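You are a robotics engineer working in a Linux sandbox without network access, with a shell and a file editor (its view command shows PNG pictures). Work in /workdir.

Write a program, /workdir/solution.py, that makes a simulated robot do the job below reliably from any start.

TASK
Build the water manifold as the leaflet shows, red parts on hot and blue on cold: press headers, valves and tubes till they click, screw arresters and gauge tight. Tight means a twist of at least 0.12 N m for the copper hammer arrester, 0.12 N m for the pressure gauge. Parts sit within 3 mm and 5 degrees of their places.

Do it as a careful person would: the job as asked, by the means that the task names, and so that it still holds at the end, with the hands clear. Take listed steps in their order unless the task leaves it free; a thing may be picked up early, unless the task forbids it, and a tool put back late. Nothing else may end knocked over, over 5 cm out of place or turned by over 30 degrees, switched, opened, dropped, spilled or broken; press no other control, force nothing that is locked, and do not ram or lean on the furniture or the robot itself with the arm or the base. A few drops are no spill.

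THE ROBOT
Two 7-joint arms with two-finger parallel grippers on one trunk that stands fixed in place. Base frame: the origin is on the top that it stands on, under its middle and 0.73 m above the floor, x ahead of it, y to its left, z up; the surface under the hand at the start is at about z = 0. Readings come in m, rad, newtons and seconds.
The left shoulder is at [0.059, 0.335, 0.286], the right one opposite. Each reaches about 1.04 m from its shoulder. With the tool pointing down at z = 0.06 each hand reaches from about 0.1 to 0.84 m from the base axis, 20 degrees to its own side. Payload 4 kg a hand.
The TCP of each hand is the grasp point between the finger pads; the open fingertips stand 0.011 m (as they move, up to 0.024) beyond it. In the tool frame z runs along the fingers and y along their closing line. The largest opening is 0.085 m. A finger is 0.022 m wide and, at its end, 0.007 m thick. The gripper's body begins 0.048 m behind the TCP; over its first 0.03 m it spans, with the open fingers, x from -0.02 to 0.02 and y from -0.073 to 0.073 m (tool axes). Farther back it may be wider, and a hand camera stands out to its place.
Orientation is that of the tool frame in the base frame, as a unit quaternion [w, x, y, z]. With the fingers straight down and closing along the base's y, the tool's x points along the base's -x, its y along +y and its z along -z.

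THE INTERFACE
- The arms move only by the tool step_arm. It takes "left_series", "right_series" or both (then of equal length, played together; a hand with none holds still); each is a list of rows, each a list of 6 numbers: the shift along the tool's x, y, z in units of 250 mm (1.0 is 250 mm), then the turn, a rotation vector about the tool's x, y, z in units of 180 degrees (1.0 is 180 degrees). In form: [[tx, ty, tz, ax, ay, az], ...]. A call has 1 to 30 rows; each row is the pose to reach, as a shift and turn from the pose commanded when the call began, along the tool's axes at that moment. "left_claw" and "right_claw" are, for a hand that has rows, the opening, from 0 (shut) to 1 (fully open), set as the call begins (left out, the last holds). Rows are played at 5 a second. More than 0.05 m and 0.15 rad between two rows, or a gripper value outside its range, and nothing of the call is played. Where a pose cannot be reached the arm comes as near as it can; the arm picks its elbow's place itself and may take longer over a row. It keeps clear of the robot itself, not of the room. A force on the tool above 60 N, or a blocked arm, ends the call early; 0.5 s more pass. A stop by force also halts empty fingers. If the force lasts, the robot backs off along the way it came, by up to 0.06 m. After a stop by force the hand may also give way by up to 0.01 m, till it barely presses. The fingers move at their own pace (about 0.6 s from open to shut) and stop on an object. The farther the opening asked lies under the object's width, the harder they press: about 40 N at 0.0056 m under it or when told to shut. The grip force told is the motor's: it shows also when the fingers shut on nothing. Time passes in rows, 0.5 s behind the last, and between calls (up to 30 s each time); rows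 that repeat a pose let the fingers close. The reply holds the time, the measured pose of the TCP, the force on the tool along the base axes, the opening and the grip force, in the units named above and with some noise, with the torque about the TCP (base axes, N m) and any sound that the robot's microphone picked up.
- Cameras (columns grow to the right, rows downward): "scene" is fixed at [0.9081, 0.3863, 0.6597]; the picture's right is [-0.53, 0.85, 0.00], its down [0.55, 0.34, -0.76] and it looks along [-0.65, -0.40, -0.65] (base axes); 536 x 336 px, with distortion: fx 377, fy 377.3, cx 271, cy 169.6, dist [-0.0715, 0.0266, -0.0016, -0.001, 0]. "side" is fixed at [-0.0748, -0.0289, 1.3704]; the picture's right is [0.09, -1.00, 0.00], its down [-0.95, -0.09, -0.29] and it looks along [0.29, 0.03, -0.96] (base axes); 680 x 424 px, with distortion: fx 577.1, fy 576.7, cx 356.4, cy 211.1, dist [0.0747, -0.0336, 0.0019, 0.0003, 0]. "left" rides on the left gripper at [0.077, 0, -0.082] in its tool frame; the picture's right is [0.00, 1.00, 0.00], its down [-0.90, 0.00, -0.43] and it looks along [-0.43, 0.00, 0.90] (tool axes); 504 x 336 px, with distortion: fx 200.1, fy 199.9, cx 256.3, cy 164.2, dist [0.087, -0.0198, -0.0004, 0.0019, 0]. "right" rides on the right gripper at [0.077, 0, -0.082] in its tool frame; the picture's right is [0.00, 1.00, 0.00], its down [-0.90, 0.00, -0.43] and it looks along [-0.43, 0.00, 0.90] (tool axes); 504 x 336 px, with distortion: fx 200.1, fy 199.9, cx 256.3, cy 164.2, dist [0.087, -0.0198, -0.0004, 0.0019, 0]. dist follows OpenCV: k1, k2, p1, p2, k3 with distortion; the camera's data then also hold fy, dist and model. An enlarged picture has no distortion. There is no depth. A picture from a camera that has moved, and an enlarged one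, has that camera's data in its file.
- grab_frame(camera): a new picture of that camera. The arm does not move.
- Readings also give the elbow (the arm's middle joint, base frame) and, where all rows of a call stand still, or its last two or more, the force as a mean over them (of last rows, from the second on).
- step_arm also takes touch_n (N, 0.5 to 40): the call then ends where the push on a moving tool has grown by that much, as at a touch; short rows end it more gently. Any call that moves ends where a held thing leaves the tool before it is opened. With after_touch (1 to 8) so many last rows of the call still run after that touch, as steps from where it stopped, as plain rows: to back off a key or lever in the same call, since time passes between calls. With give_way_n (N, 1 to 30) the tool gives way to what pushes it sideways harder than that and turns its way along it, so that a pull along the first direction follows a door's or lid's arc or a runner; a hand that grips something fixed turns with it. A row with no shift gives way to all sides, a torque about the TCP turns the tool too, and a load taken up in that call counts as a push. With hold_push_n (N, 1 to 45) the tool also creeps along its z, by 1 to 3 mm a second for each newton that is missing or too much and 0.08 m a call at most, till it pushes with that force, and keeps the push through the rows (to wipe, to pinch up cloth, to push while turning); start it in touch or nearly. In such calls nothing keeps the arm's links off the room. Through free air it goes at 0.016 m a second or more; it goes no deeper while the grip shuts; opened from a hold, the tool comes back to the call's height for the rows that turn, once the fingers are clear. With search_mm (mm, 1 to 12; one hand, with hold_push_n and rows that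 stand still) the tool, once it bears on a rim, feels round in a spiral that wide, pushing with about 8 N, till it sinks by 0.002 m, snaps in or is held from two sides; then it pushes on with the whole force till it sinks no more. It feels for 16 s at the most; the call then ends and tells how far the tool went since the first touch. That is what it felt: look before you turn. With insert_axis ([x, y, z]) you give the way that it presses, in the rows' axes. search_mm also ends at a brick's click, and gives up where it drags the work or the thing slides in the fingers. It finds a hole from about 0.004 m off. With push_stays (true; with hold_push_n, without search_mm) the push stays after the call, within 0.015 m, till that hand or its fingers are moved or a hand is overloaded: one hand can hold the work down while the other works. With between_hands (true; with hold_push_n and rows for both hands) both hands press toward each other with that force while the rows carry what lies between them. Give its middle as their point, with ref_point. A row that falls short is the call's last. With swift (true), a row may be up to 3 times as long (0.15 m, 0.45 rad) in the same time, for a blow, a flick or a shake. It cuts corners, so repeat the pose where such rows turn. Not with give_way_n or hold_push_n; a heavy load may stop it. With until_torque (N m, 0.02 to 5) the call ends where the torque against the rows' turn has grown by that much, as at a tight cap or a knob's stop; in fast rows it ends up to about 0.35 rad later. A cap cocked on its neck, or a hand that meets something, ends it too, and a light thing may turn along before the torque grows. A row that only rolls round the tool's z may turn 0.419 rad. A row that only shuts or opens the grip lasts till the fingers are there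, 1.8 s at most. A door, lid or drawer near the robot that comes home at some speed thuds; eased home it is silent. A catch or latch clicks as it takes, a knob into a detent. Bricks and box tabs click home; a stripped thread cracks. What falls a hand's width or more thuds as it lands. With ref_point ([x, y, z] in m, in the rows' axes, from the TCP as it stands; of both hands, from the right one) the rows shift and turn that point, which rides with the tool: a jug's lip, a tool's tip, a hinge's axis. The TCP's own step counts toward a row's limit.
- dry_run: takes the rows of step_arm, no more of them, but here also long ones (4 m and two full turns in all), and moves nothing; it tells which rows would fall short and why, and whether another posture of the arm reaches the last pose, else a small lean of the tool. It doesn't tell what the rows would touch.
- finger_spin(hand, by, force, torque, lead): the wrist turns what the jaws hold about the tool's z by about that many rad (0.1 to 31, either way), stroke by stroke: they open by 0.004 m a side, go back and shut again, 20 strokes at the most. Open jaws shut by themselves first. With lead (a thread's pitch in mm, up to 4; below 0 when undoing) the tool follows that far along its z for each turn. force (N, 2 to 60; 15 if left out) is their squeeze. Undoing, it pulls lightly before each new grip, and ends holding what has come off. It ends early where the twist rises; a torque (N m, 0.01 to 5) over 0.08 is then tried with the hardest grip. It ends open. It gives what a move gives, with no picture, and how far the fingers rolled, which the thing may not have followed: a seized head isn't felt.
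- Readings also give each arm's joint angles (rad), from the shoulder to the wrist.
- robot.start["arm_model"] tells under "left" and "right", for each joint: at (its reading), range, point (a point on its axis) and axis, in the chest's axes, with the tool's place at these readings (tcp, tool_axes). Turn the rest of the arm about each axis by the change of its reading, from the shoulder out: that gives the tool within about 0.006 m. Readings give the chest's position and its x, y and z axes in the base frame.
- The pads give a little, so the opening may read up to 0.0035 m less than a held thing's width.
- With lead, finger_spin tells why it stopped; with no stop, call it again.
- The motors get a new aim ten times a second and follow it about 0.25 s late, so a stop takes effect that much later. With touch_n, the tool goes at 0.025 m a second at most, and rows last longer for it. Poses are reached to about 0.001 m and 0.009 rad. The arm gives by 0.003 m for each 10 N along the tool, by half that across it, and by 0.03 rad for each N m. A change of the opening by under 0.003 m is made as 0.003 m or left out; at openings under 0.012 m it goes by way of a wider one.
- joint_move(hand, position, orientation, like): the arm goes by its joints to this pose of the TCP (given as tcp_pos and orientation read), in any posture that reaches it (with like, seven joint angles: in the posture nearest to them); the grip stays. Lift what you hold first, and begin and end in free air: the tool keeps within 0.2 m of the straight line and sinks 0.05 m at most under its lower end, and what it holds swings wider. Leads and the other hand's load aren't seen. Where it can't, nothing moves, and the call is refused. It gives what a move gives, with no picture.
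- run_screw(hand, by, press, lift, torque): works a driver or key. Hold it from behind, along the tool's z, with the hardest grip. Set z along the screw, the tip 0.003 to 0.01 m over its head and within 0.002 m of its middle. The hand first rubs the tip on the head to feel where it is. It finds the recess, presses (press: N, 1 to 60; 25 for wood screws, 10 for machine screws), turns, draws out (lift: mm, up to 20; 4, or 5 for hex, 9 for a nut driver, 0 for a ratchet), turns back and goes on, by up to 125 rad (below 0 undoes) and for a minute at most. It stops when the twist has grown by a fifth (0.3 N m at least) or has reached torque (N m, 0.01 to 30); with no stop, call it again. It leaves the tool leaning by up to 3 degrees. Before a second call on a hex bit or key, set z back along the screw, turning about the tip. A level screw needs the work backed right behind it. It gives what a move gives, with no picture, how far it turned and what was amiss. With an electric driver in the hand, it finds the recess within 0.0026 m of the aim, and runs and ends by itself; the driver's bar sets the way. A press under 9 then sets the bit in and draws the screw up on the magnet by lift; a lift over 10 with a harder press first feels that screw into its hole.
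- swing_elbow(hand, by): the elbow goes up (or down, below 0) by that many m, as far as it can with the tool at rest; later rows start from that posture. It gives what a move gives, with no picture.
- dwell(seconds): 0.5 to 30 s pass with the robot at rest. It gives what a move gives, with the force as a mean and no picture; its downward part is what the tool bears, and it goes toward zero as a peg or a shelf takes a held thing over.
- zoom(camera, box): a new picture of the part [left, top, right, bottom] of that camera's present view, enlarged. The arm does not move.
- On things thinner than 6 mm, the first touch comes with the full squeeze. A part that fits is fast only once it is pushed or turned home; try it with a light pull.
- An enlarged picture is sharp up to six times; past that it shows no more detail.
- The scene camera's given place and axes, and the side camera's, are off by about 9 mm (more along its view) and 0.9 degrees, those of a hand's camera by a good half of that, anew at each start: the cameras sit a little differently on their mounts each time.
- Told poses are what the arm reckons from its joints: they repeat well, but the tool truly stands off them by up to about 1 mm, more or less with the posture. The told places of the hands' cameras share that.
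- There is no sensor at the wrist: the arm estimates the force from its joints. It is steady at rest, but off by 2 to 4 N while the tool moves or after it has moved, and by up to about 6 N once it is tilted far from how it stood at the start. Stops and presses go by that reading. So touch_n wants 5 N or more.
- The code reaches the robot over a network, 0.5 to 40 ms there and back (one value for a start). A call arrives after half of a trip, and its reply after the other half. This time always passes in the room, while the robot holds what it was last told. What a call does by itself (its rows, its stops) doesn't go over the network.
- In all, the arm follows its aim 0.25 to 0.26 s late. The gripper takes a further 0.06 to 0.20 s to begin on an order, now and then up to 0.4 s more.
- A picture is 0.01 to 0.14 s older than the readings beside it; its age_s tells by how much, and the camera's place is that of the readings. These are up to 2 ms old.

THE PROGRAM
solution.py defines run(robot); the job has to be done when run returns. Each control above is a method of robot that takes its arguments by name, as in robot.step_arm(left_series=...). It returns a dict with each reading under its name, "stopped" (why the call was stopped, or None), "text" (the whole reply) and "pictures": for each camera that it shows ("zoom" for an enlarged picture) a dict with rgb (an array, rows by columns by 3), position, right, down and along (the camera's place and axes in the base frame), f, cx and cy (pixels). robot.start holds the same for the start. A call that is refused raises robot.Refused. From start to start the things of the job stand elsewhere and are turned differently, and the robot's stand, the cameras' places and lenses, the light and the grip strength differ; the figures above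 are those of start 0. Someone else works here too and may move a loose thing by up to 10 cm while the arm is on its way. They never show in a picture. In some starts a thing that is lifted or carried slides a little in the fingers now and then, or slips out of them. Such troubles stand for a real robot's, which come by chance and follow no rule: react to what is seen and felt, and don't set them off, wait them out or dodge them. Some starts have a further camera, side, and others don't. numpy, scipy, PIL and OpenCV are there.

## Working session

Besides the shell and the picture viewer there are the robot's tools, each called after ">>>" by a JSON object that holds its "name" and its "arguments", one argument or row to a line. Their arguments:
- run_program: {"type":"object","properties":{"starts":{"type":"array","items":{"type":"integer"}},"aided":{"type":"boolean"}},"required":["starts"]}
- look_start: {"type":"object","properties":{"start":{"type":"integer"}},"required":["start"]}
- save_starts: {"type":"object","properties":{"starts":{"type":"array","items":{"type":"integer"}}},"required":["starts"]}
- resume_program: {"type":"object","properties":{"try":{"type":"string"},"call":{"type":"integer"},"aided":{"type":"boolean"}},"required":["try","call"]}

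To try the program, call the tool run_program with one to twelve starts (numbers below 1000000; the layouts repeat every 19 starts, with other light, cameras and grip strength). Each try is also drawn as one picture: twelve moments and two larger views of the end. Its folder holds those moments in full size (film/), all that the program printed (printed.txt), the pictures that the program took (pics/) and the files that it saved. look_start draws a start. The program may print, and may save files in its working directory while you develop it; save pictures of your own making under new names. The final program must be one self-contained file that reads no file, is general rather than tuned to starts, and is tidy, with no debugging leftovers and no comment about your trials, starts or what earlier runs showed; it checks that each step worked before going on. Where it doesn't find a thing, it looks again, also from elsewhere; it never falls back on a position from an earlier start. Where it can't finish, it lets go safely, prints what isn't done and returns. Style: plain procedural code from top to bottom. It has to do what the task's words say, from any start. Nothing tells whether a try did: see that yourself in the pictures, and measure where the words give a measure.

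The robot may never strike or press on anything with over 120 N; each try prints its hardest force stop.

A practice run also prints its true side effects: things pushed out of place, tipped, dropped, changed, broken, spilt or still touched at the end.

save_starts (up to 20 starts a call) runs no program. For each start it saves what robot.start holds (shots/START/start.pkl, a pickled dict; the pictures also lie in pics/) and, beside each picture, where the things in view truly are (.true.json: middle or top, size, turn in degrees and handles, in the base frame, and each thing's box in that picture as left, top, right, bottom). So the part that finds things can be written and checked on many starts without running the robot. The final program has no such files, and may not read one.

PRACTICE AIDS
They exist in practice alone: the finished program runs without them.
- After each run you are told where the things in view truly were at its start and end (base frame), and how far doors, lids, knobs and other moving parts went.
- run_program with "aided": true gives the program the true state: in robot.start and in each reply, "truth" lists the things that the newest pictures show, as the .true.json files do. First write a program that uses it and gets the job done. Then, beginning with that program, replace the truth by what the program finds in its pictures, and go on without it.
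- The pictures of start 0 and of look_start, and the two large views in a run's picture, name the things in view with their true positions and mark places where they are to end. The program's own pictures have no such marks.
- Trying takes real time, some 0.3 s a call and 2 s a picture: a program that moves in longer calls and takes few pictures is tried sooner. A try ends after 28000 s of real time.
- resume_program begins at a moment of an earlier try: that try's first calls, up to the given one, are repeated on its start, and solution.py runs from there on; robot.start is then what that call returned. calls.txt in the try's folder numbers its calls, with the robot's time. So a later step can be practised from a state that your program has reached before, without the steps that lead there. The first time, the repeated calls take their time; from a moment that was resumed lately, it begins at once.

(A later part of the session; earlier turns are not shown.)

View /workdir/tmp/o.png

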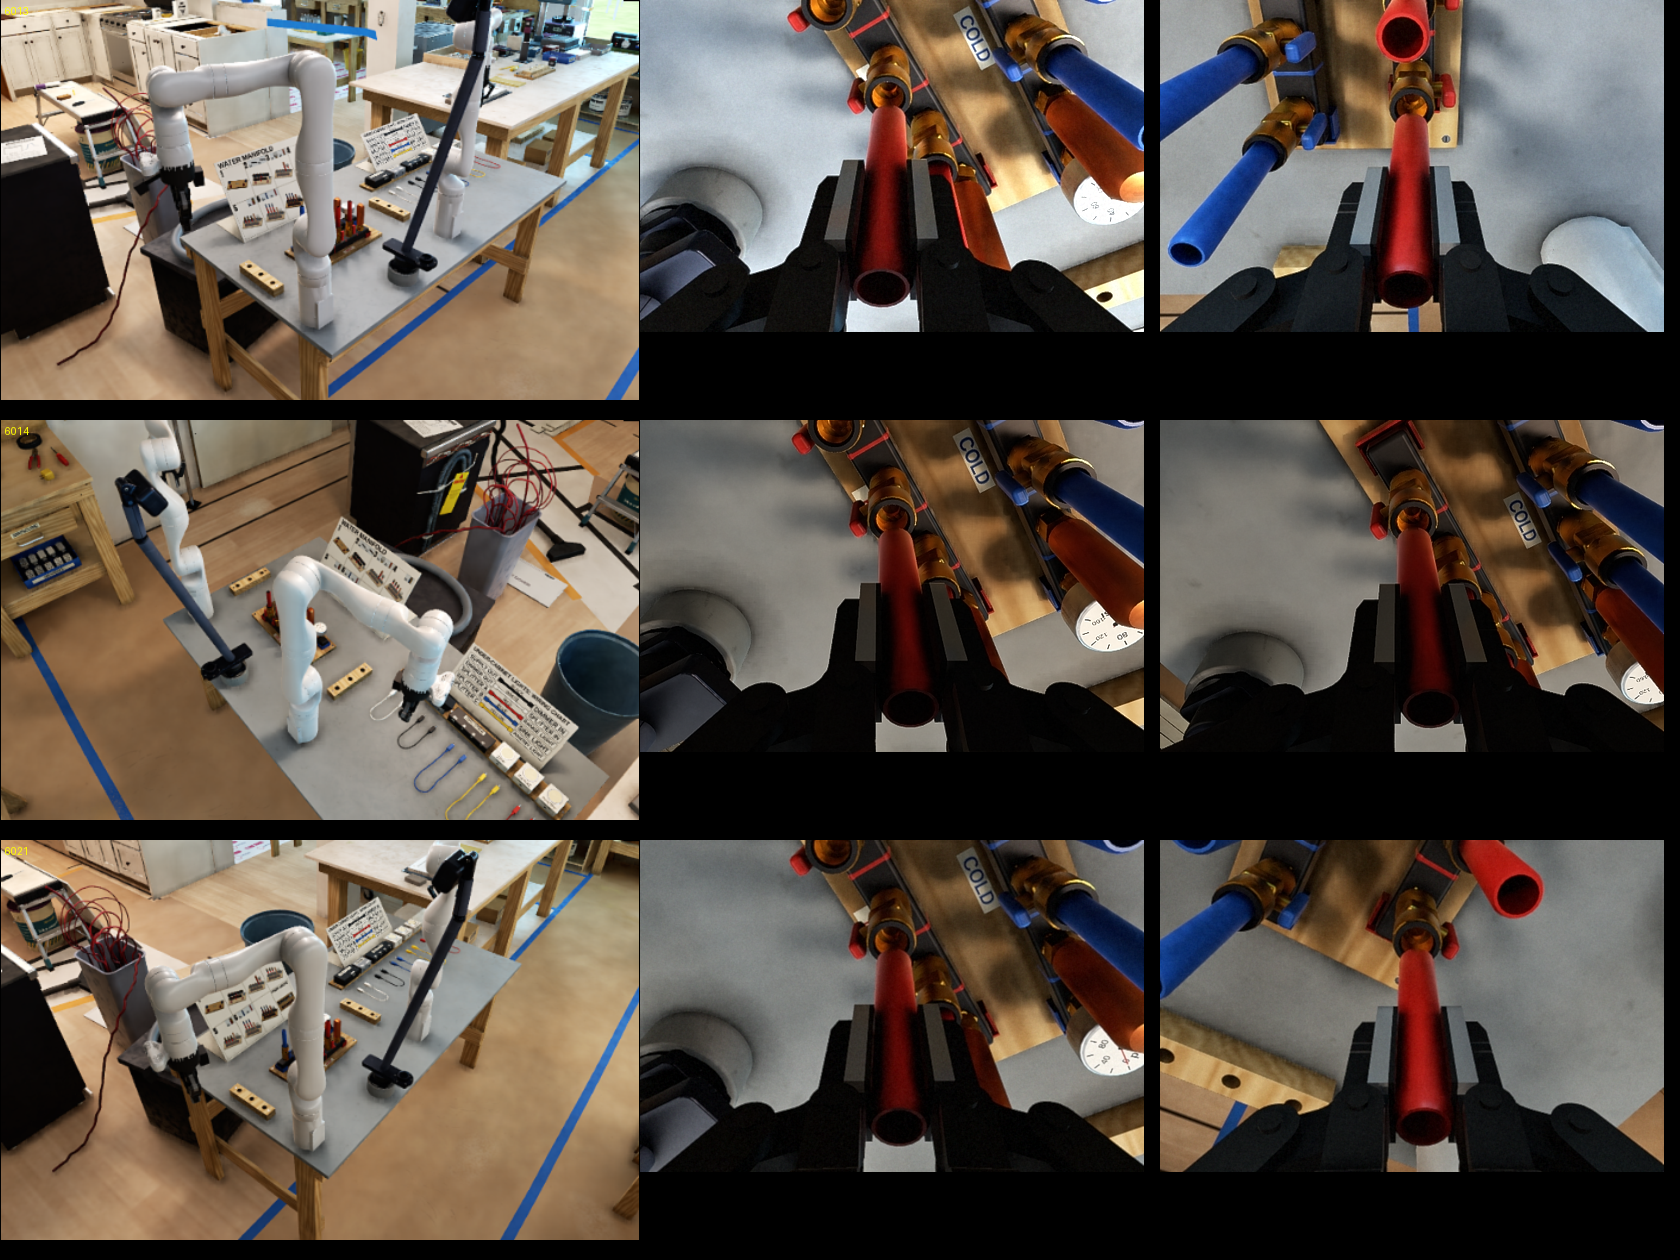

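>>> {"name": "run_program", "arguments": {
  "starts": [6024,6025,6026,6027,6028,6029,6030,6035,6036,6037,6038,6041],
  "aided": false
}}

```text
start 6024: the program ran to its end; ended at 1478 s after 583 calls; force stops 0; side effects: none; picture: runs/036_start6024/film.png
truly, at the start (base frame, m): hot water header middle [0.396, -0.002, 0.026], turned -86.0 degrees; cold water header middle [0.458, 0.004, 0.026], turned -90.0 degrees; copper hammer arrester middle [0.49, 0.236, 0.014], turned -125.0 degrees; copper hammer arrester middle [0.405, -0.32, 0.014], turned -41.0 degrees; pressure gauge middle [0.311, -0.219, 0.024], turned -48.0 degrees; blue handled valve middle [0.104, -0.125, 0.011], turned -135.0 degrees; blue handled valve middle [0.099, -0.216, 0.011], turned -12.0 degrees; blue handled valve middle [0.297, -0.371, 0.011], turned -156.0 degrees; red handled valve middle [0.459, 0.33, 0.011], turned -108.0 degrees; red handled valve middle [0.161, 0.217, 0.011], turned 172.0 degrees; red handled valve middle [0.151, 0.111, 0.011], turned 2.0 degrees; red tube middle [0.24, 0.342, 0.051], turned -90.0 degrees; red tube middle [0.3, 0.342, 0.051], turned -90.0 degrees; red tube middle [0.36, 0.342, 0.051], turned -90.0 degrees; blue tube middle [0.24, -0.288, 0.051], turned -90.0 degrees; blue tube middle [0.3, -0.288, 0.051], turned -90.0 degrees
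truly, at the end (base frame, m): hot water header middle [0.242, 0.027, 0.044], turned -90.0 degrees; cold water header middle [0.328, 0.027, 0.044], turned -90.0 degrees; copper hammer arrester middle [0.242, -0.056, 0.102], turned -148.0 degrees; copper hammer arrester middle [0.328, -0.028, 0.102], turned -84.0 degrees; pressure gauge middle [0.328, -0.083, 0.076], turned -24.0 degrees; blue handled valve middle [0.322, 0.027, 0.082], turned -90.0 degrees; blue handled valve middle [0.322, 0.082, 0.082], turned -89.0 degrees; blue handled valve middle [0.322, 0.137, 0.082], turned -89.0 degrees; red handled valve middle [0.235, 0.109, 0.082], turned -89.0 degrees; red handled valve middle [0.236, 0.054, 0.082], turned -89.0 degrees; red handled valve middle [0.236, -0.001, 0.082], turned -89.0 degrees; red tube middle [0.242, -0.001, 0.139], turned -91.0 degrees; red tube middle [0.242, 0.054, 0.139], turned 179.0 degrees; red tube middle [0.242, 0.109, 0.139], turned 179.0 degrees; blue tube middle [0.328, 0.137, 0.139], turned -120.0 degrees; blue tube middle [0.328, 0.082, 0.139], turned -30.0 degrees
The manifold is built.

start 6025: the program ran to its end; ended at 1413 s after 530 calls; force stops 0; side effects: none; picture: runs/036_start6025/film.png
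truly, at the start (base frame, m): hot water header middle [0.425, 0.054, 0.026], turned -88.0 degrees; cold water header middle [0.481, 0.037, 0.026], turned -91.0 degrees; copper hammer arrester middle [0.314, 0.217, 0.014], turned 12.0 degrees; copper hammer arrester middle [0.477, -0.142, 0.05], turned 101.0 degrees; pressure gauge middle [0.556, -0.267, 0.024], turned -177.0 degrees; blue handled valve middle [0.438, -0.295, 0.011], turned -6.0 degrees; blue handled valve middle [0.436, -0.192, 0.011], turned 12.0 degrees; blue handled valve middle [0.211, -0.415, 0.011], turned -43.0 degrees; red handled valve middle [0.416, 0.238, 0.011], turned 82.0 degrees; red handled valve middle [0.179, 0.117, 0.012], turned -35.0 degrees; red handled valve middle [0.544, 0.322, 0.011], turned -130.0 degrees; red tube middle [0.24, 0.342, 0.051], turned -90.0 degrees; red tube middle [0.3, 0.342, 0.051], turned -90.0 degrees; red tube middle [0.36, 0.342, 0.051], turned -90.0 degrees; blue tube middle [0.24, -0.288, 0.051], turned -90.0 degrees; blue tube middle [0.3, -0.288, 0.051], turned -90.0 degrees
truly, at the end (base frame, m): hot water header middle [0.242, 0.027, 0.044], turned -90.0 degrees; cold water header middle [0.328, 0.027, 0.044], turned -90.0 degrees; copper hammer arrester middle [0.242, -0.056, 0.102], turned -119.0 degrees; copper hammer arrester middle [0.328, -0.028, 0.102], turned 141.0 degrees; pressure gauge middle [0.328, -0.083, 0.076], turned -132.0 degrees; blue handled valve middle [0.322, 0.082, 0.082], turned -91.0 degrees; blue handled valve middle [0.322, 0.027, 0.082], turned -91.0 degrees; blue handled valve middle [0.322, 0.137, 0.082], turned -91.0 degrees; red handled valve middle [0.236, 0.054, 0.082], turned -89.0 degrees; red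 handled valve middle [0.236, -0.001, 0.082], turned -90.0 degrees; red handled valve middle [0.235, 0.109, 0.082], turned -89.0 degrees; red tube middle [0.242, -0.001, 0.139], turned -90.0 degrees; red tube middle [0.242, 0.054, 0.139], turned 180.0 degrees; red tube middle [0.242, 0.109, 0.139], turned -150.0 degrees; blue tube middle [0.328, 0.137, 0.139], turned -91.0 degrees; blue tube middle [0.328, 0.027, 0.139], turned -90.0 degrees
The manifold is built.

start 6026: the program ran to its end; ended at 1484 s after 579 calls; force stops 0; side effects: none; picture: runs/036_start6026/film.png
truly, at the start (base frame, m): hot water header middle [0.395, 0.106, 0.026], turned -98.0 degrees; cold water header middle [0.468, 0.034, 0.026], turned -89.0 degrees; copper hammer arrester middle [0.514, 0.358, 0.014], turned -74.0 degrees; copper hammer arrester middle [0.272, -0.121, 0.014], turned 8.0 degrees; pressure gauge middle [0.404, -0.294, 0.024], turned -95.0 degrees; blue handled valve middle [0.165, -0.104, 0.011], turned -170.0 degrees; blue handled valve middle [0.143, -0.225, 0.011], turned 98.0 degrees; blue handled valve middle [0.186, -0.348, 0.011], turned -47.0 degrees; red handled valve middle [0.18, 0.071, 0.012], turned -24.0 degrees; red handled valve middle [0.406, 0.306, 0.011], turned 167.0 degrees; red handled valve middle [0.232, 0.286, 0.011], turned 168.0 degrees; red tube middle [0.24, 0.392, 0.051], turned -90.0 degrees; red tube middle [0.3, 0.392, 0.051], turned -90.0 degrees; red tube middle [0.36, 0.392, 0.051], turned -90.0 degrees; blue tube middle [0.24, -0.238, 0.051], turned -90.0 degrees; blue tube middle [0.3, -0.238, 0.051], turned -90.0 degrees
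truly, at the end (base frame, m): hot water header middle [0.242, 0.077, 0.044], turned -90.0 degrees; cold water header middle [0.328, 0.077, 0.044], turned -90.0 degrees; copper hammer arrester middle [0.242, -0.006, 0.102], turned -88.0 degrees; copper hammer arrester middle [0.328, 0.022, 0.102], turned 60.0 degrees; pressure gauge middle [0.328, -0.033, 0.076], turned -27.0 degrees; blue handled valve middle [0.322, 0.077, 0.082], turned -89.0 degrees; blue handled valve middle [0.322, 0.132, 0.082], turned -89.0 degrees; blue handled valve middle [0.322, 0.187, 0.082], turned -89.0 degrees; red handled valve middle [0.236, 0.049, 0.082], turned -90.0 degrees; red handled valve middle [0.236, 0.16, 0.082], turned -91.0 degrees; red handled valve middle [0.236, 0.104, 0.082], turned -90.0 degrees; red tube middle [0.242, 0.049, 0.139], turned -59.0 degrees; red tube middle [0.242, 0.104, 0.139], turned -120.0 degrees; red tube middle [0.242, 0.159, 0.139], turned -151.0 degrees; blue tube middle [0.328, 0.187, 0.139], turned 0.0 degrees; blue tube middle [0.328, 0.077, 0.139], turned -30.0 degrees
The manifold is built.

start 6027: the program ran to its end; ended at 1700 s after 640 calls; force stops 0; side effects: none; picture: runs/036_start6027/film.png
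truly, at the start (base frame, m): hot water header middle [0.405, 0.165, 0.015], turned 90.0 degrees; cold water header middle [0.471, 0.027, 0.026], turned -90.0 degrees; copper hammer arrester middle [0.565, 0.324, 0.014], turned 162.0 degrees; copper hammer arrester middle [0.265, -0.35, 0.014], turned -12.0 degrees; pressure gauge middle [0.509, -0.355, 0.024], turned 130.0 degrees; blue handled valve middle [0.172, -0.054, 0.011], turned -72.0 degrees; blue handled valve middle [0.048, -0.106, 0.011], turned -110.0 degrees; blue handled valve middle [0.304, -0.165, 0.012], turned 47.0 degrees; red handled valve middle [0.189, 0.353, 0.012], turned 5.0 degrees; red handled valve middle [0.149, 0.153, 0.011], turned 90.0 degrees; red handled valve middle [0.119, 0.237, 0.011], turned 4.0 degrees; red tube middle [0.24, 0.342, 0.051], turned -90.0 degrees; red tube middle [0.3, 0.342, 0.051], turned -90.0 degrees; red tube middle [0.36, 0.342, 0.051], turned -90.0 degrees; blue tube middle [0.24, -0.288, 0.051], turned -90.0 degrees; blue tube middle [0.3, -0.288, 0.051], turned -90.0 degrees
truly, at the end (base frame, m): hot water header middle [0.242, 0.027, 0.044], turned -90.0 degrees; cold water header middle [0.328, 0.027, 0.044], turned -90.0 degrees; copper hammer arrester middle [0.242, -0.056, 0.102], turned 15.0 degrees; copper hammer arrester middle [0.328, -0.028, 0.102], turned 144.0 degrees; pressure gauge middle [0.328, -0.083, 0.076], turned -154.0 degrees; blue handled valve middle [0.322, 0.027, 0.082], turned -91.0 degrees; blue handled valve middle [0.322, 0.137, 0.082], turned -89.0 degrees; blue handled valve middle [0.322, 0.082, 0.082], turned -91.0 degrees; red handled valve middle [0.236, 0.109, 0.082], turned -89.0 degrees; red handled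 valve middle [0.236, -0.001, 0.082], turned -89.0 degrees; red handled valve middle [0.236, 0.055, 0.082], turned -90.0 degrees; red tube middle [0.242, -0.001, 0.139], turned -60.0 degrees; red tube middle [0.242, 0.054, 0.139], turned -150.0 degrees; red tube middle [0.242, 0.109, 0.139], turned -120.0 degrees; blue tube middle [0.328, 0.137, 0.139], turned -60.0 degrees; blue tube middle [0.328, 0.027, 0.139], turned -120.0 degrees
The manifold is built.

start 6028: the program ran to its end; ended at 2243 s after 830 calls; force stops 0; side effects: none; picture: runs/036_start6028/film.png
truly, at the start (base frame, m): hot water header middle [0.4, 0.012, 0.015], turned -97.0 degrees; cold water header middle [0.479, -0.006, 0.026], turned -89.0 degrees; copper hammer arrester middle [0.41, 0.169, 0.014], turned 56.0 degrees; copper hammer arrester middle [0.321, -0.235, 0.014], turned -160.0 degrees; pressure gauge middle [0.328, -0.152, 0.024], turned -99.0 degrees; blue handled valve middle [0.462, -0.272, 0.011], turned 22.0 degrees; blue handled valve middle [0.153, 0.052, 0.011], turned -15.0 degrees; blue handled valve middle [0.239, -0.222, 0.011], turned -70.0 degrees; red handled valve middle [0.194, 0.302, 0.011], turned 109.0 degrees; red handled valve middle [0.339, 0.258, 0.011], turned -46.0 degrees; red handled valve middle [0.427, 0.294, 0.011], turned 12.0 degrees; red tube middle [0.24, 0.342, 0.051], turned -90.0 degrees; red tube middle [0.3, 0.342, 0.051], turned -90.0 degrees; red tube middle [0.36, 0.342, 0.051], turned -90.0 degrees; blue tube middle [0.24, -0.288, 0.051], turned -90.0 degrees; blue tube middle [0.3, -0.288, 0.051], turned -90.0 degrees
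truly, at the end (base frame, m): hot water header middle [0.242, 0.027, 0.044], turned -90.0 degrees; cold water header middle [0.328, 0.027, 0.044], turned -90.0 degrees; copper hammer arrester middle [0.242, -0.056, 0.102], turned 32.0 degrees; copper hammer arrester middle [0.328, -0.028, 0.102], turned -174.0 degrees; pressure gauge middle [0.328, -0.083, 0.076], turned -104.0 degrees; blue handled valve middle [0.322, 0.137, 0.082], turned -90.0 degrees; blue handled valve middle [0.322, 0.027, 0.082], turned -89.0 degrees; blue handled valve middle [0.322, 0.082, 0.082], turned -89.0 degrees; red handled valve middle [0.236, 0.054, 0.082], turned -89.0 degrees; red handled valve middle [0.236, -0.001, 0.082], turned -89.0 degrees; red handled valve middle [0.234, 0.103, 0.093], turned 72.0 degrees; red tube middle [0.24, 0.342, 0.051], turned -90.0 degrees; red tube middle [0.3, 0.342, 0.051], turned -90.0 degrees; red tube middle [0.36, 0.342, 0.051], turned -90.0 degrees; blue tube middle [0.24, -0.288, 0.051], turned -90.0 degrees; blue tube middle [0.3, -0.288, 0.051], turned -90.0 degrees
Trying again: the arrester slipped in the fingers
Trying again: the blue valve slipped in the fingers
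Trying again: the right arm was stopped on its way: stopped (right hand): the held thing left the tool; the commanded pose is now the measured one
Trying again: the right arm was stopped on its way: stopped in row 2 (right hand): the held thing left the tool; the commanded pose is now the measured one
Trying again: the right arm was stopped on its way: stopped (right hand): the held thing left the tool; the commanded pose is now the measured one
Trying again: the red valve slipped in the fingers
Trying again: the red valve slipped in the fingers
Trying again: there is no free spot for the red valve
Trying again: there is no free spot for the red valve
Stopped: the red valve was not found again
Not done: red valve 3, blue tube 1, blue tube 2, blue tube 3, red tube 1, red tube 2, red tube 3

start 6029: the program ran to its end; ended at 1530 s after 579 calls; force stops 0; side effects: none; picture: runs/036_start6029/film.png
truly, at the start (base frame, m): hot water header middle [0.408, 0.037, 0.026], turned -89.0 degrees; cold water header middle [0.456, 0.093, 0.026], turned -90.0 degrees; copper hammer arrester middle [0.266, 0.318, 0.014], turned 156.0 degrees; copper hammer arrester middle [0.475, -0.268, 0.014], turned 147.0 degrees; pressure gauge middle [0.296, -0.103, 0.024], turned -159.0 degrees; blue handled valve middle [0.462, -0.136, 0.011], turned -176.0 degrees; blue handled valve middle [0.311, -0.183, 0.011], turned 76.0 degrees; blue handled valve middle [0.171, -0.057, 0.011], turned 155.0 degrees; red handled valve middle [0.049, 0.195, 0.011], turned 177.0 degrees; red handled valve middle [0.371, 0.306, 0.011], turned 28.0 degrees; red handled valve middle [0.151, 0.266, 0.011], turned 15.0 degrees; red tube middle [0.24, 0.392, 0.051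], turned -90.0 degrees; red tube middle [0.3, 0.392, 0.051], turned -90.0 degrees; red tube middle [0.36, 0.392, 0.051], turned -90.0 degrees; blue tube middle [0.24, -0.238, 0.051], turned -90.0 degrees; blue tube middle [0.3, -0.238, 0.051], turned -90.0 degrees
truly, at the end (base frame, m): hot water header middle [0.242, 0.077, 0.044], turned -90.0 degrees; cold water header middle [0.328, 0.077, 0.044], turned -90.0 degrees; copper hammer arrester middle [0.328, 0.022, 0.102], turned 150.0 degrees; copper hammer arrester middle [0.242, -0.005, 0.102], turned 27.0 degrees; pressure gauge middle [0.328, -0.033, 0.076], turned -149.0 degrees; blue handled valve middle [0.322, 0.077, 0.082], turned -91.0 degrees; blue handled valve middle [0.322, 0.187, 0.082], turned -91.0 degrees; blue handled valve middle [0.322, 0.132, 0.082], turned -91.0 degrees; red handled valve middle [0.236, 0.105, 0.082], turned -90.0 degrees; red handled valve middle [0.236, 0.159, 0.082], turned -89.0 degrees; red handled valve middle [0.236, 0.05, 0.082], turned -92.0 degrees; red tube middle [0.242, 0.05, 0.139], turned -59.0 degrees; red tube middle [0.242, 0.105, 0.139], turned -120.0 degrees; red tube middle [0.242, 0.16, 0.139], turned -180.0 degrees; blue tube middle [0.328, 0.187, 0.139], turned -119.0 degrees; blue tube middle [0.328, 0.077, 0.139], turned -90.0 degrees
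The manifold is built.

start 6030: the program ran to its end; ended at 1450 s after 565 calls; force stops 0; side effects: none; picture: runs/036_start6030/film.png
truly, at the start (base frame, m): hot water header middle [0.404, 0.083, 0.026], turned -95.0 degrees; cold water header middle [0.473, -0.007, 0.026], turned -90.0 degrees; copper hammer arrester middle [0.115, 0.195, 0.014], turned 132.0 degrees; copper hammer arrester middle [0.445, -0.326, 0.014], turned 29.0 degrees; pressure gauge middle [0.386, -0.197, 0.024], turned -111.0 degrees; blue handled valve middle [0.116, -0.063, 0.011], turned 110.0 degrees; blue handled valve middle [0.277, -0.177, 0.011], turned 113.0 degrees; blue handled valve middle [0.131, -0.232, 0.011], turned -66.0 degrees; red handled valve middle [0.55, 0.313, 0.011], turned -115.0 degrees; red handled valve middle [0.243, 0.244, 0.011], turned -14.0 degrees; red handled valve middle [0.442, 0.34, 0.011], turned -167.0 degrees; red tube middle [0.24, 0.342, 0.051], turned -90.0 degrees; red tube middle [0.3, 0.342, 0.051], turned -90.0 degrees; red tube middle [0.36, 0.342, 0.051], turned -90.0 degrees; blue tube middle [0.24, -0.288, 0.051], turned -90.0 degrees; blue tube middle [0.3, -0.288, 0.051], turned -90.0 degrees
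truly, at the end (base frame, m): hot water header middle [0.242, 0.027, 0.044], turned -90.0 degrees; cold water header middle [0.328, 0.027, 0.044], turned -90.0 degrees; copper hammer arrester middle [0.328, -0.028, 0.102], turned -27.0 degrees; copper hammer arrester middle [0.242, -0.056, 0.102], turned 123.0 degrees; pressure gauge middle [0.328, -0.083, 0.076], turned -103.0 degrees; blue handled valve middle [0.322, 0.082, 0.082], turned -90.0 degrees; blue handled valve middle [0.322, 0.027, 0.082], turned -90.0 degrees; blue handled valve middle [0.321, 0.137, 0.082], turned -89.0 degrees; red handled valve middle [0.236, 0.109, 0.082], turned -90.0 degrees; red handled valve middle [0.236, 0.0, 0.082], turned -91.0 degrees; red handled valve middle [0.236, 0.054, 0.082], turned -89.0 degrees; red tube middle [0.242, -0.001, 0.139], turned -90.0 degrees; red tube middle [0.242, 0.054, 0.139], turned 179.0 degrees; red tube middle [0.242, 0.109, 0.139], turned -150.0 degrees; blue tube middle [0.328, 0.137, 0.139], turned -30.0 degrees; blue tube middle [0.328, 0.027, 0.139], turned -30.0 degrees
The manifold is built.

start 6035: the program ran to its end; ended at 1437 s after 588 calls; force stops 0; side effects: none; picture: runs/036_start6035/film.png
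truly, at the start (base frame, m): hot water header middle [0.423, 0.171, 0.026], turned -92.0 degrees; cold water header middle [0.482, 0.216, 0.026], turned -92.0 degrees; copper hammer arrester middle [0.167, 0.416, 0.014], turned -7.0 degrees; copper hammer arrester middle [0.43, -0.047, 0.014], turned 105.0 degrees; pressure gauge middle [0.489, -0.151, 0.024], turned 155.0 degrees; blue handled valve middle [0.119, -0.049, 0.011], turned 117.0 degrees; blue handled valve middle [0.146, 0.19, 0.011], turned 109.0 degrees; blue handled valve middle [0.526, -0.057, 0.011], turned -2.0 degrees; red handled valve middle [0.321, 0.483, 0.011], turned 100.0 degrees; red handled valve middle [0.426, 0.437, 0.011], turned -44.0 degrees; red handled valve middle [0.521, 0.495, 0.011], turned 166.0 degrees; red tube middle [0.24, 0.542, 0.051], turned -90.0 degrees; red tube middle [0.3, 0.542, 0.051], turned -90.0 degrees; red tube middle [0.36, 0.542, 0.051], turned -90.0 degrees; blue tube middle [0.24, -0.088, 0.051], turned -90.0 degrees; blue tube middle [0.3, -0.088, 0.051], turned -90.0 degrees
truly, at the end (base frame, m): hot water header middle [0.242, 0.227, 0.044], turned -90.0 degrees; cold water header middle [0.328, 0.227, 0.044], turned -90.0 degrees; copper hammer arrester middle [0.242, 0.144, 0.102], turned -94.0 degrees; copper hammer arrester middle [0.328, 0.172, 0.102], turned 120.0 degrees; pressure gauge middle [0.328, 0.117, 0.076], turned -175.0 degrees; blue handled valve middle [0.322, 0.282, 0.082], turned -90.0 degrees; blue handled valve middle [0.322, 0.227, 0.082], turned -91.0 degrees; blue handled valve middle [0.322, 0.337, 0.082], turned -89.0 degrees; red handled valve middle [0.236, 0.199, 0.082], turned -90.0 degrees; red handled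 valve middle [0.236, 0.254, 0.082], turned -87.0 degrees; red handled valve middle [0.236, 0.309, 0.082], turned -90.0 degrees; red tube middle [0.242, 0.199, 0.139], turned -150.0 degrees; red tube middle [0.242, 0.254, 0.139], turned -89.0 degrees; red tube middle [0.242, 0.309, 0.139], turned -149.0 degrees; blue tube middle [0.328, 0.337, 0.139], turned -32.0 degrees; blue tube middle [0.328, 0.282, 0.139], turned -91.0 degrees
The manifold is built.

start 6036: the program ran to its end; ended at 1731 s after 634 calls; force stops 0; side effects: none; picture: runs/036_start6036/film.png
truly, at the start (base frame, m): hot water header middle [0.394, 0.057, 0.015], turned 86.0 degrees; cold water header middle [0.471, 0.227, 0.026], turned -90.0 degrees; copper hammer arrester middle [0.402, 0.385, 0.014], turned 88.0 degrees; copper hammer arrester middle [0.183, 0.12, 0.014], turned -80.0 degrees; pressure gauge middle [0.464, -0.155, 0.024], turned 11.0 degrees; blue handled valve middle [0.303, -0.004, 0.011], turned -66.0 degrees; blue handled valve middle [0.172, -0.152, 0.011], turned -52.0 degrees; blue handled valve middle [0.354, -0.161, 0.011], turned 7.0 degrees; red handled valve middle [0.167, 0.32, 0.011], turned -19.0 degrees; red handled valve middle [0.457, 0.422, 0.011], turned 168.0 degrees; red handled valve middle [0.1, 0.505, 0.011], turned 18.0 degrees; red tube middle [0.24, 0.542, 0.051], turned -90.0 degrees; red tube middle [0.3, 0.542, 0.051], turned -90.0 degrees; red tube middle [0.36, 0.542, 0.051], turned -90.0 degrees; blue tube middle [0.24, -0.088, 0.051], turned -90.0 degrees; blue tube middle [0.3, -0.088, 0.051], turned -90.0 degrees
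truly, at the end (base frame, m): hot water header middle [0.242, 0.227, 0.044], turned -90.0 degrees; cold water header middle [0.328, 0.227, 0.044], turned -90.0 degrees; copper hammer arrester middle [0.242, 0.144, 0.102], turned -118.0 degrees; copper hammer arrester middle [0.328, 0.172, 0.102], turned -34.0 degrees; pressure gauge middle [0.328, 0.117, 0.076], turned 44.0 degrees; blue handled valve middle [0.322, 0.227, 0.082], turned -89.0 degrees; blue handled valve middle [0.322, 0.337, 0.082], turned -89.0 degrees; blue handled valve middle [0.322, 0.282, 0.082], turned -90.0 degrees; red handled valve middle [0.236, 0.199, 0.082], turned -89.0 degrees; red handled valve middle [0.236, 0.254, 0.082], turned -90.0 degrees; red handled valve middle [0.236, 0.309, 0.082], turned -90.0 degrees; red tube middle [0.242, 0.199, 0.139], turned -120.0 degrees; red tube middle [0.242, 0.254, 0.139], turned -90.0 degrees; red tube middle [0.242, 0.309, 0.139], turned -120.0 degrees; blue tube middle [0.328, 0.337, 0.139], turned -29.0 degrees; blue tube middle [0.328, 0.227, 0.139], turned -89.0 degrees
Trying again: the fingers did not get down beside the red header
The manifold is built.

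start 6037: the program ran to its end; ended at 2112 s after 821 calls; force stops 0; side effects: none; picture: runs/036_start6037/film.png
truly, at the start (base frame, m): hot water header middle [0.385, 0.011, 0.026], turned -90.0 degrees; cold water header middle [0.47, 0.075, 0.026], turned -88.0 degrees; copper hammer arrester middle [0.48, 0.298, 0.014], turned -154.0 degrees; copper hammer arrester middle [0.441, -0.141, 0.014], turned 98.0 degrees; pressure gauge middle [0.611, -0.278, 0.024], turned 17.0 degrees; blue handled valve middle [0.112, -0.144, 0.011], turned -10.0 degrees; blue handled valve middle [0.314, -0.369, 0.011], turned -156.0 degrees; blue handled valve middle [0.237, -0.189, 0.011], turned -17.0 degrees; red handled valve middle [0.162, 0.157, 0.011], turned 122.0 degrees; red handled valve middle [0.267, 0.229, 0.011], turned -155.0 degrees; red handled valve middle [0.161, 0.291, 0.011], turned -165.0 degrees; red tube middle [0.24, 0.342, 0.051], turned -90.0 degrees; red tube middle [0.3, 0.342, 0.051], turned -90.0 degrees; red tube middle [0.36, 0.342, 0.051], turned -90.0 degrees; blue tube middle [0.24, -0.288, 0.051], turned -90.0 degrees; blue tube middle [0.3, -0.288, 0.051], turned -90.0 degrees
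truly, at the end (base frame, m): hot water header middle [0.242, 0.027, 0.044], turned -90.0 degrees; cold water header middle [0.328, 0.027, 0.044], turned -90.0 degrees; copper hammer arrester middle [0.242, -0.056, 0.102], turned -149.0 degrees; copper hammer arrester middle [0.328, -0.028, 0.102], turned 122.0 degrees; pressure gauge middle [0.328, -0.083, 0.076], turned 48.0 degrees; blue handled valve middle [0.322, 0.082, 0.082], turned -90.0 degrees; blue handled valve middle [0.322, 0.137, 0.082], turned -91.0 degrees; blue handled valve middle [0.322, 0.027, 0.082], turned -91.0 degrees; red handled valve middle [0.236, -0.001, 0.082], turned -90.0 degrees; red handled valve middle [0.236, 0.054, 0.082], turned -90.0 degrees; red handled valve middle [0.236, 0.109, 0.082], turned -89.0 degrees; red tube middle [0.242, -0.001, 0.139], turned -163.0 degrees; red tube middle [0.242, 0.054, 0.139], turned 180.0 degrees; red tube middle [0.242, 0.109, 0.139], turned -149.0 degrees; blue tube middle [0.328, 0.137, 0.139], turned -119.0 degrees; blue tube middle [0.328, 0.027, 0.139], turned -120.0 degrees
Trying again: the blue valve slipped in the fingers
Trying again: the left arm was stopped on its way: stopped (left hand): the held thing left the tool; the commanded pose is now the measured one
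Trying again: the left arm was stopped on its way: stopped (left hand): the held thing left the tool; the commanded pose is now the measured one
Trying again: the blue valve sits turned in the fingers
Trying again: the right arm was stopped on its way: stopped (right hand): the held thing left the tool; the commanded pose is now the measured one
The manifold is built.

start 6038: the program ran to its end; ended at 1871 s after 703 calls; force stops 0; side effects: none; picture: runs/036_start6038/film.png
truly, at the start (base frame, m): hot water header middle [0.407, 0.577, 0.015], turned -88.0 degrees; cold water header middle [0.487, 0.407, 0.026], turned -88.0 degrees; copper hammer arrester middle [0.477, 0.676, 0.014], turned -105.0 degrees; copper hammer arrester middle [0.347, 0.234, 0.014], turned -170.0 degrees; pressure gauge middle [0.1, 0.111, 0.024], turned 56.0 degrees; blue handled valve middle [0.143, 0.32, 0.011], turned 165.0 degrees; blue handled valve middle [0.096, 0.221, 0.011], turned -110.0 degrees; blue handled valve middle [0.464, 0.12, 0.011], turned -141.0 degrees; red handled valve middle [0.126, 0.479, 0.011], turned 20.0 degrees; red handled valve middle [0.172, 0.585, 0.011], turned 72.0 degrees; red handled valve middle [0.097, 0.691, 0.011], turned 25.0 degrees; red tube middle [0.24, 0.742, 0.051], turned -90.0 degrees; red tube middle [0.3, 0.742, 0.051], turned -90.0 degrees; red tube middle [0.36, 0.742, 0.051], turned -90.0 degrees; blue tube middle [0.24, 0.112, 0.051], turned -90.0 degrees; blue tube middle [0.3, 0.112, 0.051], turned -90.0 degrees
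truly, at the end (base frame, m): hot water header middle [0.242, 0.427, 0.044], turned -90.0 degrees; cold water header middle [0.328, 0.427, 0.044], turned -90.0 degrees; copper hammer arrester middle [0.242, 0.345, 0.102], turned 151.0 degrees; copper hammer arrester middle [0.328, 0.372, 0.102], turned -149.0 degrees; pressure gauge middle [0.328, 0.317, 0.076], turned -49.0 degrees; blue handled valve middle [0.322, 0.427, 0.082], turned -91.0 degrees; blue handled valve middle [0.322, 0.482, 0.082], turned -91.0 degrees; blue handled valve middle [0.322, 0.537, 0.082], turned -91.0 degrees; red handled valve middle [0.236, 0.454, 0.082], turned -89.0 degrees; red handled valve middle [0.236, 0.4, 0.082], turned -91.0 degrees; red handled valve middle [0.235, 0.509, 0.082], turned -89.0 degrees; red tube middle [0.242, 0.4, 0.139], turned -59.0 degrees; red tube middle [0.242, 0.455, 0.139], turned 180.0 degrees; red tube middle [0.242, 0.51, 0.139], turned -60.0 degrees; blue tube middle [0.328, 0.537, 0.139], turned -30.0 degrees; blue tube middle [0.328, 0.427, 0.139], turned -60.0 degrees
Trying again: the gauge slipped in the fingers
Trying again: the left arm was stopped on its way: stopped (left hand): the held thing left the tool; the commanded pose is now the measured one
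Trying again: the blue valve slipped in the fingers
Trying again: the red valve slipped in the fingers
Trying again: the red valve slipped in the fingers
The manifold is built.

start 6041: the program ran to its end; ended at 1433 s after 571 calls; force stops 0; side effects: none; picture: runs/036_start6041/film.png
truly, at the start (base frame, m): hot water header middle [0.383, 0.43, 0.026], turned -90.0 degrees; cold water header middle [0.467, 0.426, 0.026], turned -94.0 degrees; copper hammer arrester middle [0.077, 0.62, 0.014], turned -78.0 degrees; copper hammer arrester middle [0.3, 0.178, 0.014], turned 175.0 degrees; pressure gauge middle [0.485, 0.087, 0.024], turned -130.0 degrees; blue handled valve middle [0.182, 0.318, 0.011], turned -13.0 degrees; blue handled valve middle [0.234, 0.048, 0.011], turned -179.0 degrees; blue handled valve middle [0.43, 0.227, 0.011], turned -78.0 degrees; red handled valve middle [0.117, 0.504, 0.011], turned 21.0 degrees; red handled valve middle [0.181, 0.389, 0.011], turned -11.0 degrees; red handled valve middle [0.389, 0.612, 0.011], turned 152.0 degrees; red tube middle [0.24, 0.742, 0.051], turned -90.0 degrees; red tube middle [0.3, 0.742, 0.051], turned -90.0 degrees; red tube middle [0.36, 0.742, 0.051], turned -90.0 degrees; blue tube middle [0.24, 0.112, 0.051], turned -90.0 degrees; blue tube middle [0.3, 0.112, 0.051], turned -90.0 degrees
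truly, at the end (base frame, m): hot water header middle [0.242, 0.427, 0.044], turned -90.0 degrees; cold water header middle [0.328, 0.427, 0.044], turned -90.0 degrees; copper hammer arrester middle [0.242, 0.344, 0.102], turned -134.0 degrees; copper hammer arrester middle [0.328, 0.372, 0.102], turned 92.0 degrees; pressure gauge middle [0.328, 0.317, 0.076], turned -77.0 degrees; blue handled valve middle [0.322, 0.427, 0.082], turned -90.0 degrees; blue handled valve middle [0.322, 0.537, 0.082], turned -91.0 degrees; blue handled valve middle [0.322, 0.482, 0.082], turned -91.0 degrees; red handled valve middle [0.236, 0.509, 0.082], turned -90.0 degrees; red handled valve middle [0.236, 0.399, 0.082], turned -90.0 degrees; red handled valve middle [0.236, 0.455, 0.082], turned -91.0 degrees; red tube middle [0.242, 0.399, 0.139], turned -90.0 degrees; red tube middle [0.242, 0.454, 0.139], turned -60.0 degrees; red tube middle [0.242, 0.509, 0.139], turned -60.0 degrees; blue tube middle [0.328, 0.537, 0.139], turned 0.0 degrees; blue tube middle [0.328, 0.427, 0.139], turned -30.0 degrees
The manifold is built.
```

```bash
cd /workdir; python - <<'EOF'
import glob
from PIL import Image, ImageDraw
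sh=Image.new('RGB',(1512,1008))
d='runs/035_start6021'
z=sorted(glob.glob(d+'/pics/*_zoom.png'),key=lambda f:int(f.split('/')[-1].split('_')[0]))
for k,f in enumerate(z[-16:-7]):
    t=Image.open(f).convert('RGB'); t.thumbnail((504,336)); sh.paste(t,(504*(k%3),336*(k//3)))
sh.save('tmp/o.png')
EOF
```

```text
(no output)
```

View /workdir/tmp/o.png

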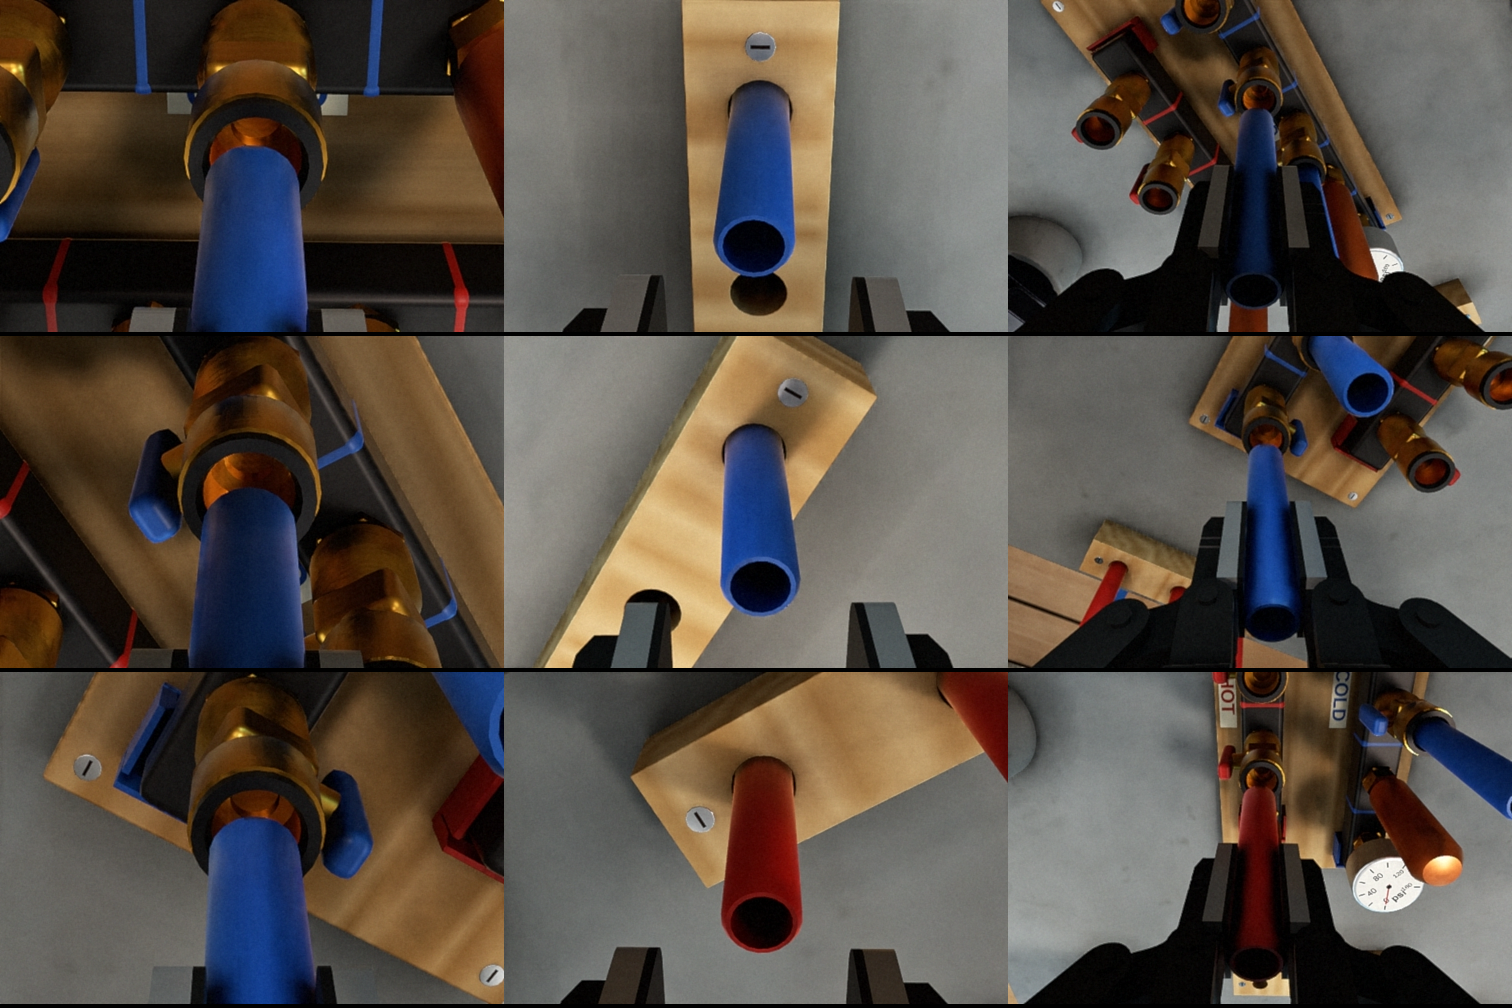

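```bash
cd /workdir; cat sheet.py; tail -75 runs/036_start6028/calls.txt | awk '{printf "%s %s %s | ", $1,$2,$4} END {print ""}'; ls runs/036_start6028/pics | grep png | sort -n | tail -50 | tr '\n' ' '
```

```text
"""sheet.py run first last [cols scale]: contact sheet of a run's zoom pictures"""
import cv2,sys,glob,numpy as np
run,a,b=sys.argv[1],int(sys.argv[2]),int(sys.argv[3]); cols=int(sys.argv[4]) if len(sys.argv)>4 else 6; s=float(sys.argv[5]) if len(sys.argv)>5 else 0.45
F=sorted((int(f.split('/')[-1].split('_')[0]),f) for f in glob.glob(f'/workdir/runs/{run}/pics/*_zoom.png')); ims=[]
for n,f in F:
    if a<=n<=b:
        i=cv2.resize(cv2.imread(f),(int(504*s),int(336*s)),interpolation=cv2.INTER_AREA); cv2.putText(i,str(n),(3,14),0,0.5,(0,255,0),2); ims.append(i)
ims+=[ims[0]*0]*(-len(ims)%cols); cv2.imwrite('/workdir/tmp/o.png',np.vstack([np.hstack(ims[k:k+cols]) for k in range(0,len(ims),cols)]))
752 2036.9 joint_move | 753 2037.0 zoom | 754 2037.0 zoom | 755 2040.4 joint_move | 756 2040.4 zoom | 757 2040.5 zoom | 758 2043.5 joint_move | 759 2046.5 joint_move | 760 2046.5 zoom | 761 2046.5 zoom | 762 2050.8 joint_move | 763 2055.0 joint_move | 764 2059.4 joint_move | 765 2060.3 step_arm | 766 2060.3 zoom | 767 2060.4 zoom | 768 2064.5 joint_move | 769 2064.5 zoom | 770 2064.5 zoom | 771 2073.3 joint_move | 772 2073.3 zoom | 773 2073.4 zoom | 774 2077.5 joint_move | 775 2077.5 zoom | 776 2077.6 zoom | 777 2080.7 joint_move | 778 2083.8 joint_move | 779 2083.8 zoom | 780 2083.8 zoom | 781 2117.4 joint_move | 782 2121.0 joint_move | 783 2124.3 joint_move | 784 2124.3 zoom | 785 2124.4 zoom | 786 2130.2 joint_move | 787 2130.2 zoom | 788 2130.3 zoom | 789 2135.7 joint_move | 790 2135.8 zoom | 791 2135.8 zoom | 792 2144.5 joint_move | 793 2144.5 zoom | 794 2144.5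 zoom | 795 2153.3 joint_move | 796 2153.3 zoom | 797 2153.3 zoom | 798 2157.5 joint_move | 799 2157.5 zoom | 800 2157.6 zoom | 801 2161.8 joint_move | 802 2165.9 joint_move | 803 2170.6 joint_move | 804 2172.1 step_arm | 805 2172.2 zoom | 806 2172.2 zoom | 807 2177.3 joint_move | 808 2177.3 zoom | 809 2177.4 zoom | 810 2179.0 joint_move | 811 2179.0 zoom | 812 2179.1 zoom | 813 2189.5 joint_move | 814 2189.5 zoom | 815 2189.6 zoom | 816 2193.1 joint_move | 817 2193.1 zoom | 818 2193.1 zoom | 819 2194.4 step_arm | 820 2202.7 joint_move | 821 2203.7 step_arm | 822 2203.7 zoom | 823 2203.7 zoom | 824 2234.6 step_arm | 825 2238.9 joint_move | 826 2243.1 joint_move | 
794_zoom.png 795_zoom.png 797_zoom.png 798_zoom.png 800_zoom.png 801_zoom.png 806_zoom.png 807_zoom.png 809_zoom.png 810_zoom.png 812_zoom.png 813_zoom.png 815_zoom.png 816_zoom.png 819_zoom.png 820_zoom.png 825_zoom.png 826_zoom.png 828_zoom.png 829_zoom.png 831_zoom.png 832_zoom.png 834_zoom.png 835_zoom.png 838_zoom.png 839_zoom.png 844_zoom.png 845_zoom.png 847_zoom.png 848_zoom.png 850_zoom.png 851_zoom.png 853_zoom.png 854_zoom.png 856_zoom.png 857_zoom.png 859_zoom.png 860_zoom.png 865_zoom.png 866_zoom.png 868_zoom.png 869_zoom.png 871_zoom.png 872_zoom.png 874_zoom.png 875_zoom.png 877_zoom.png 878_zoom.png 882_zoom.png 883_zoom.png 
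```

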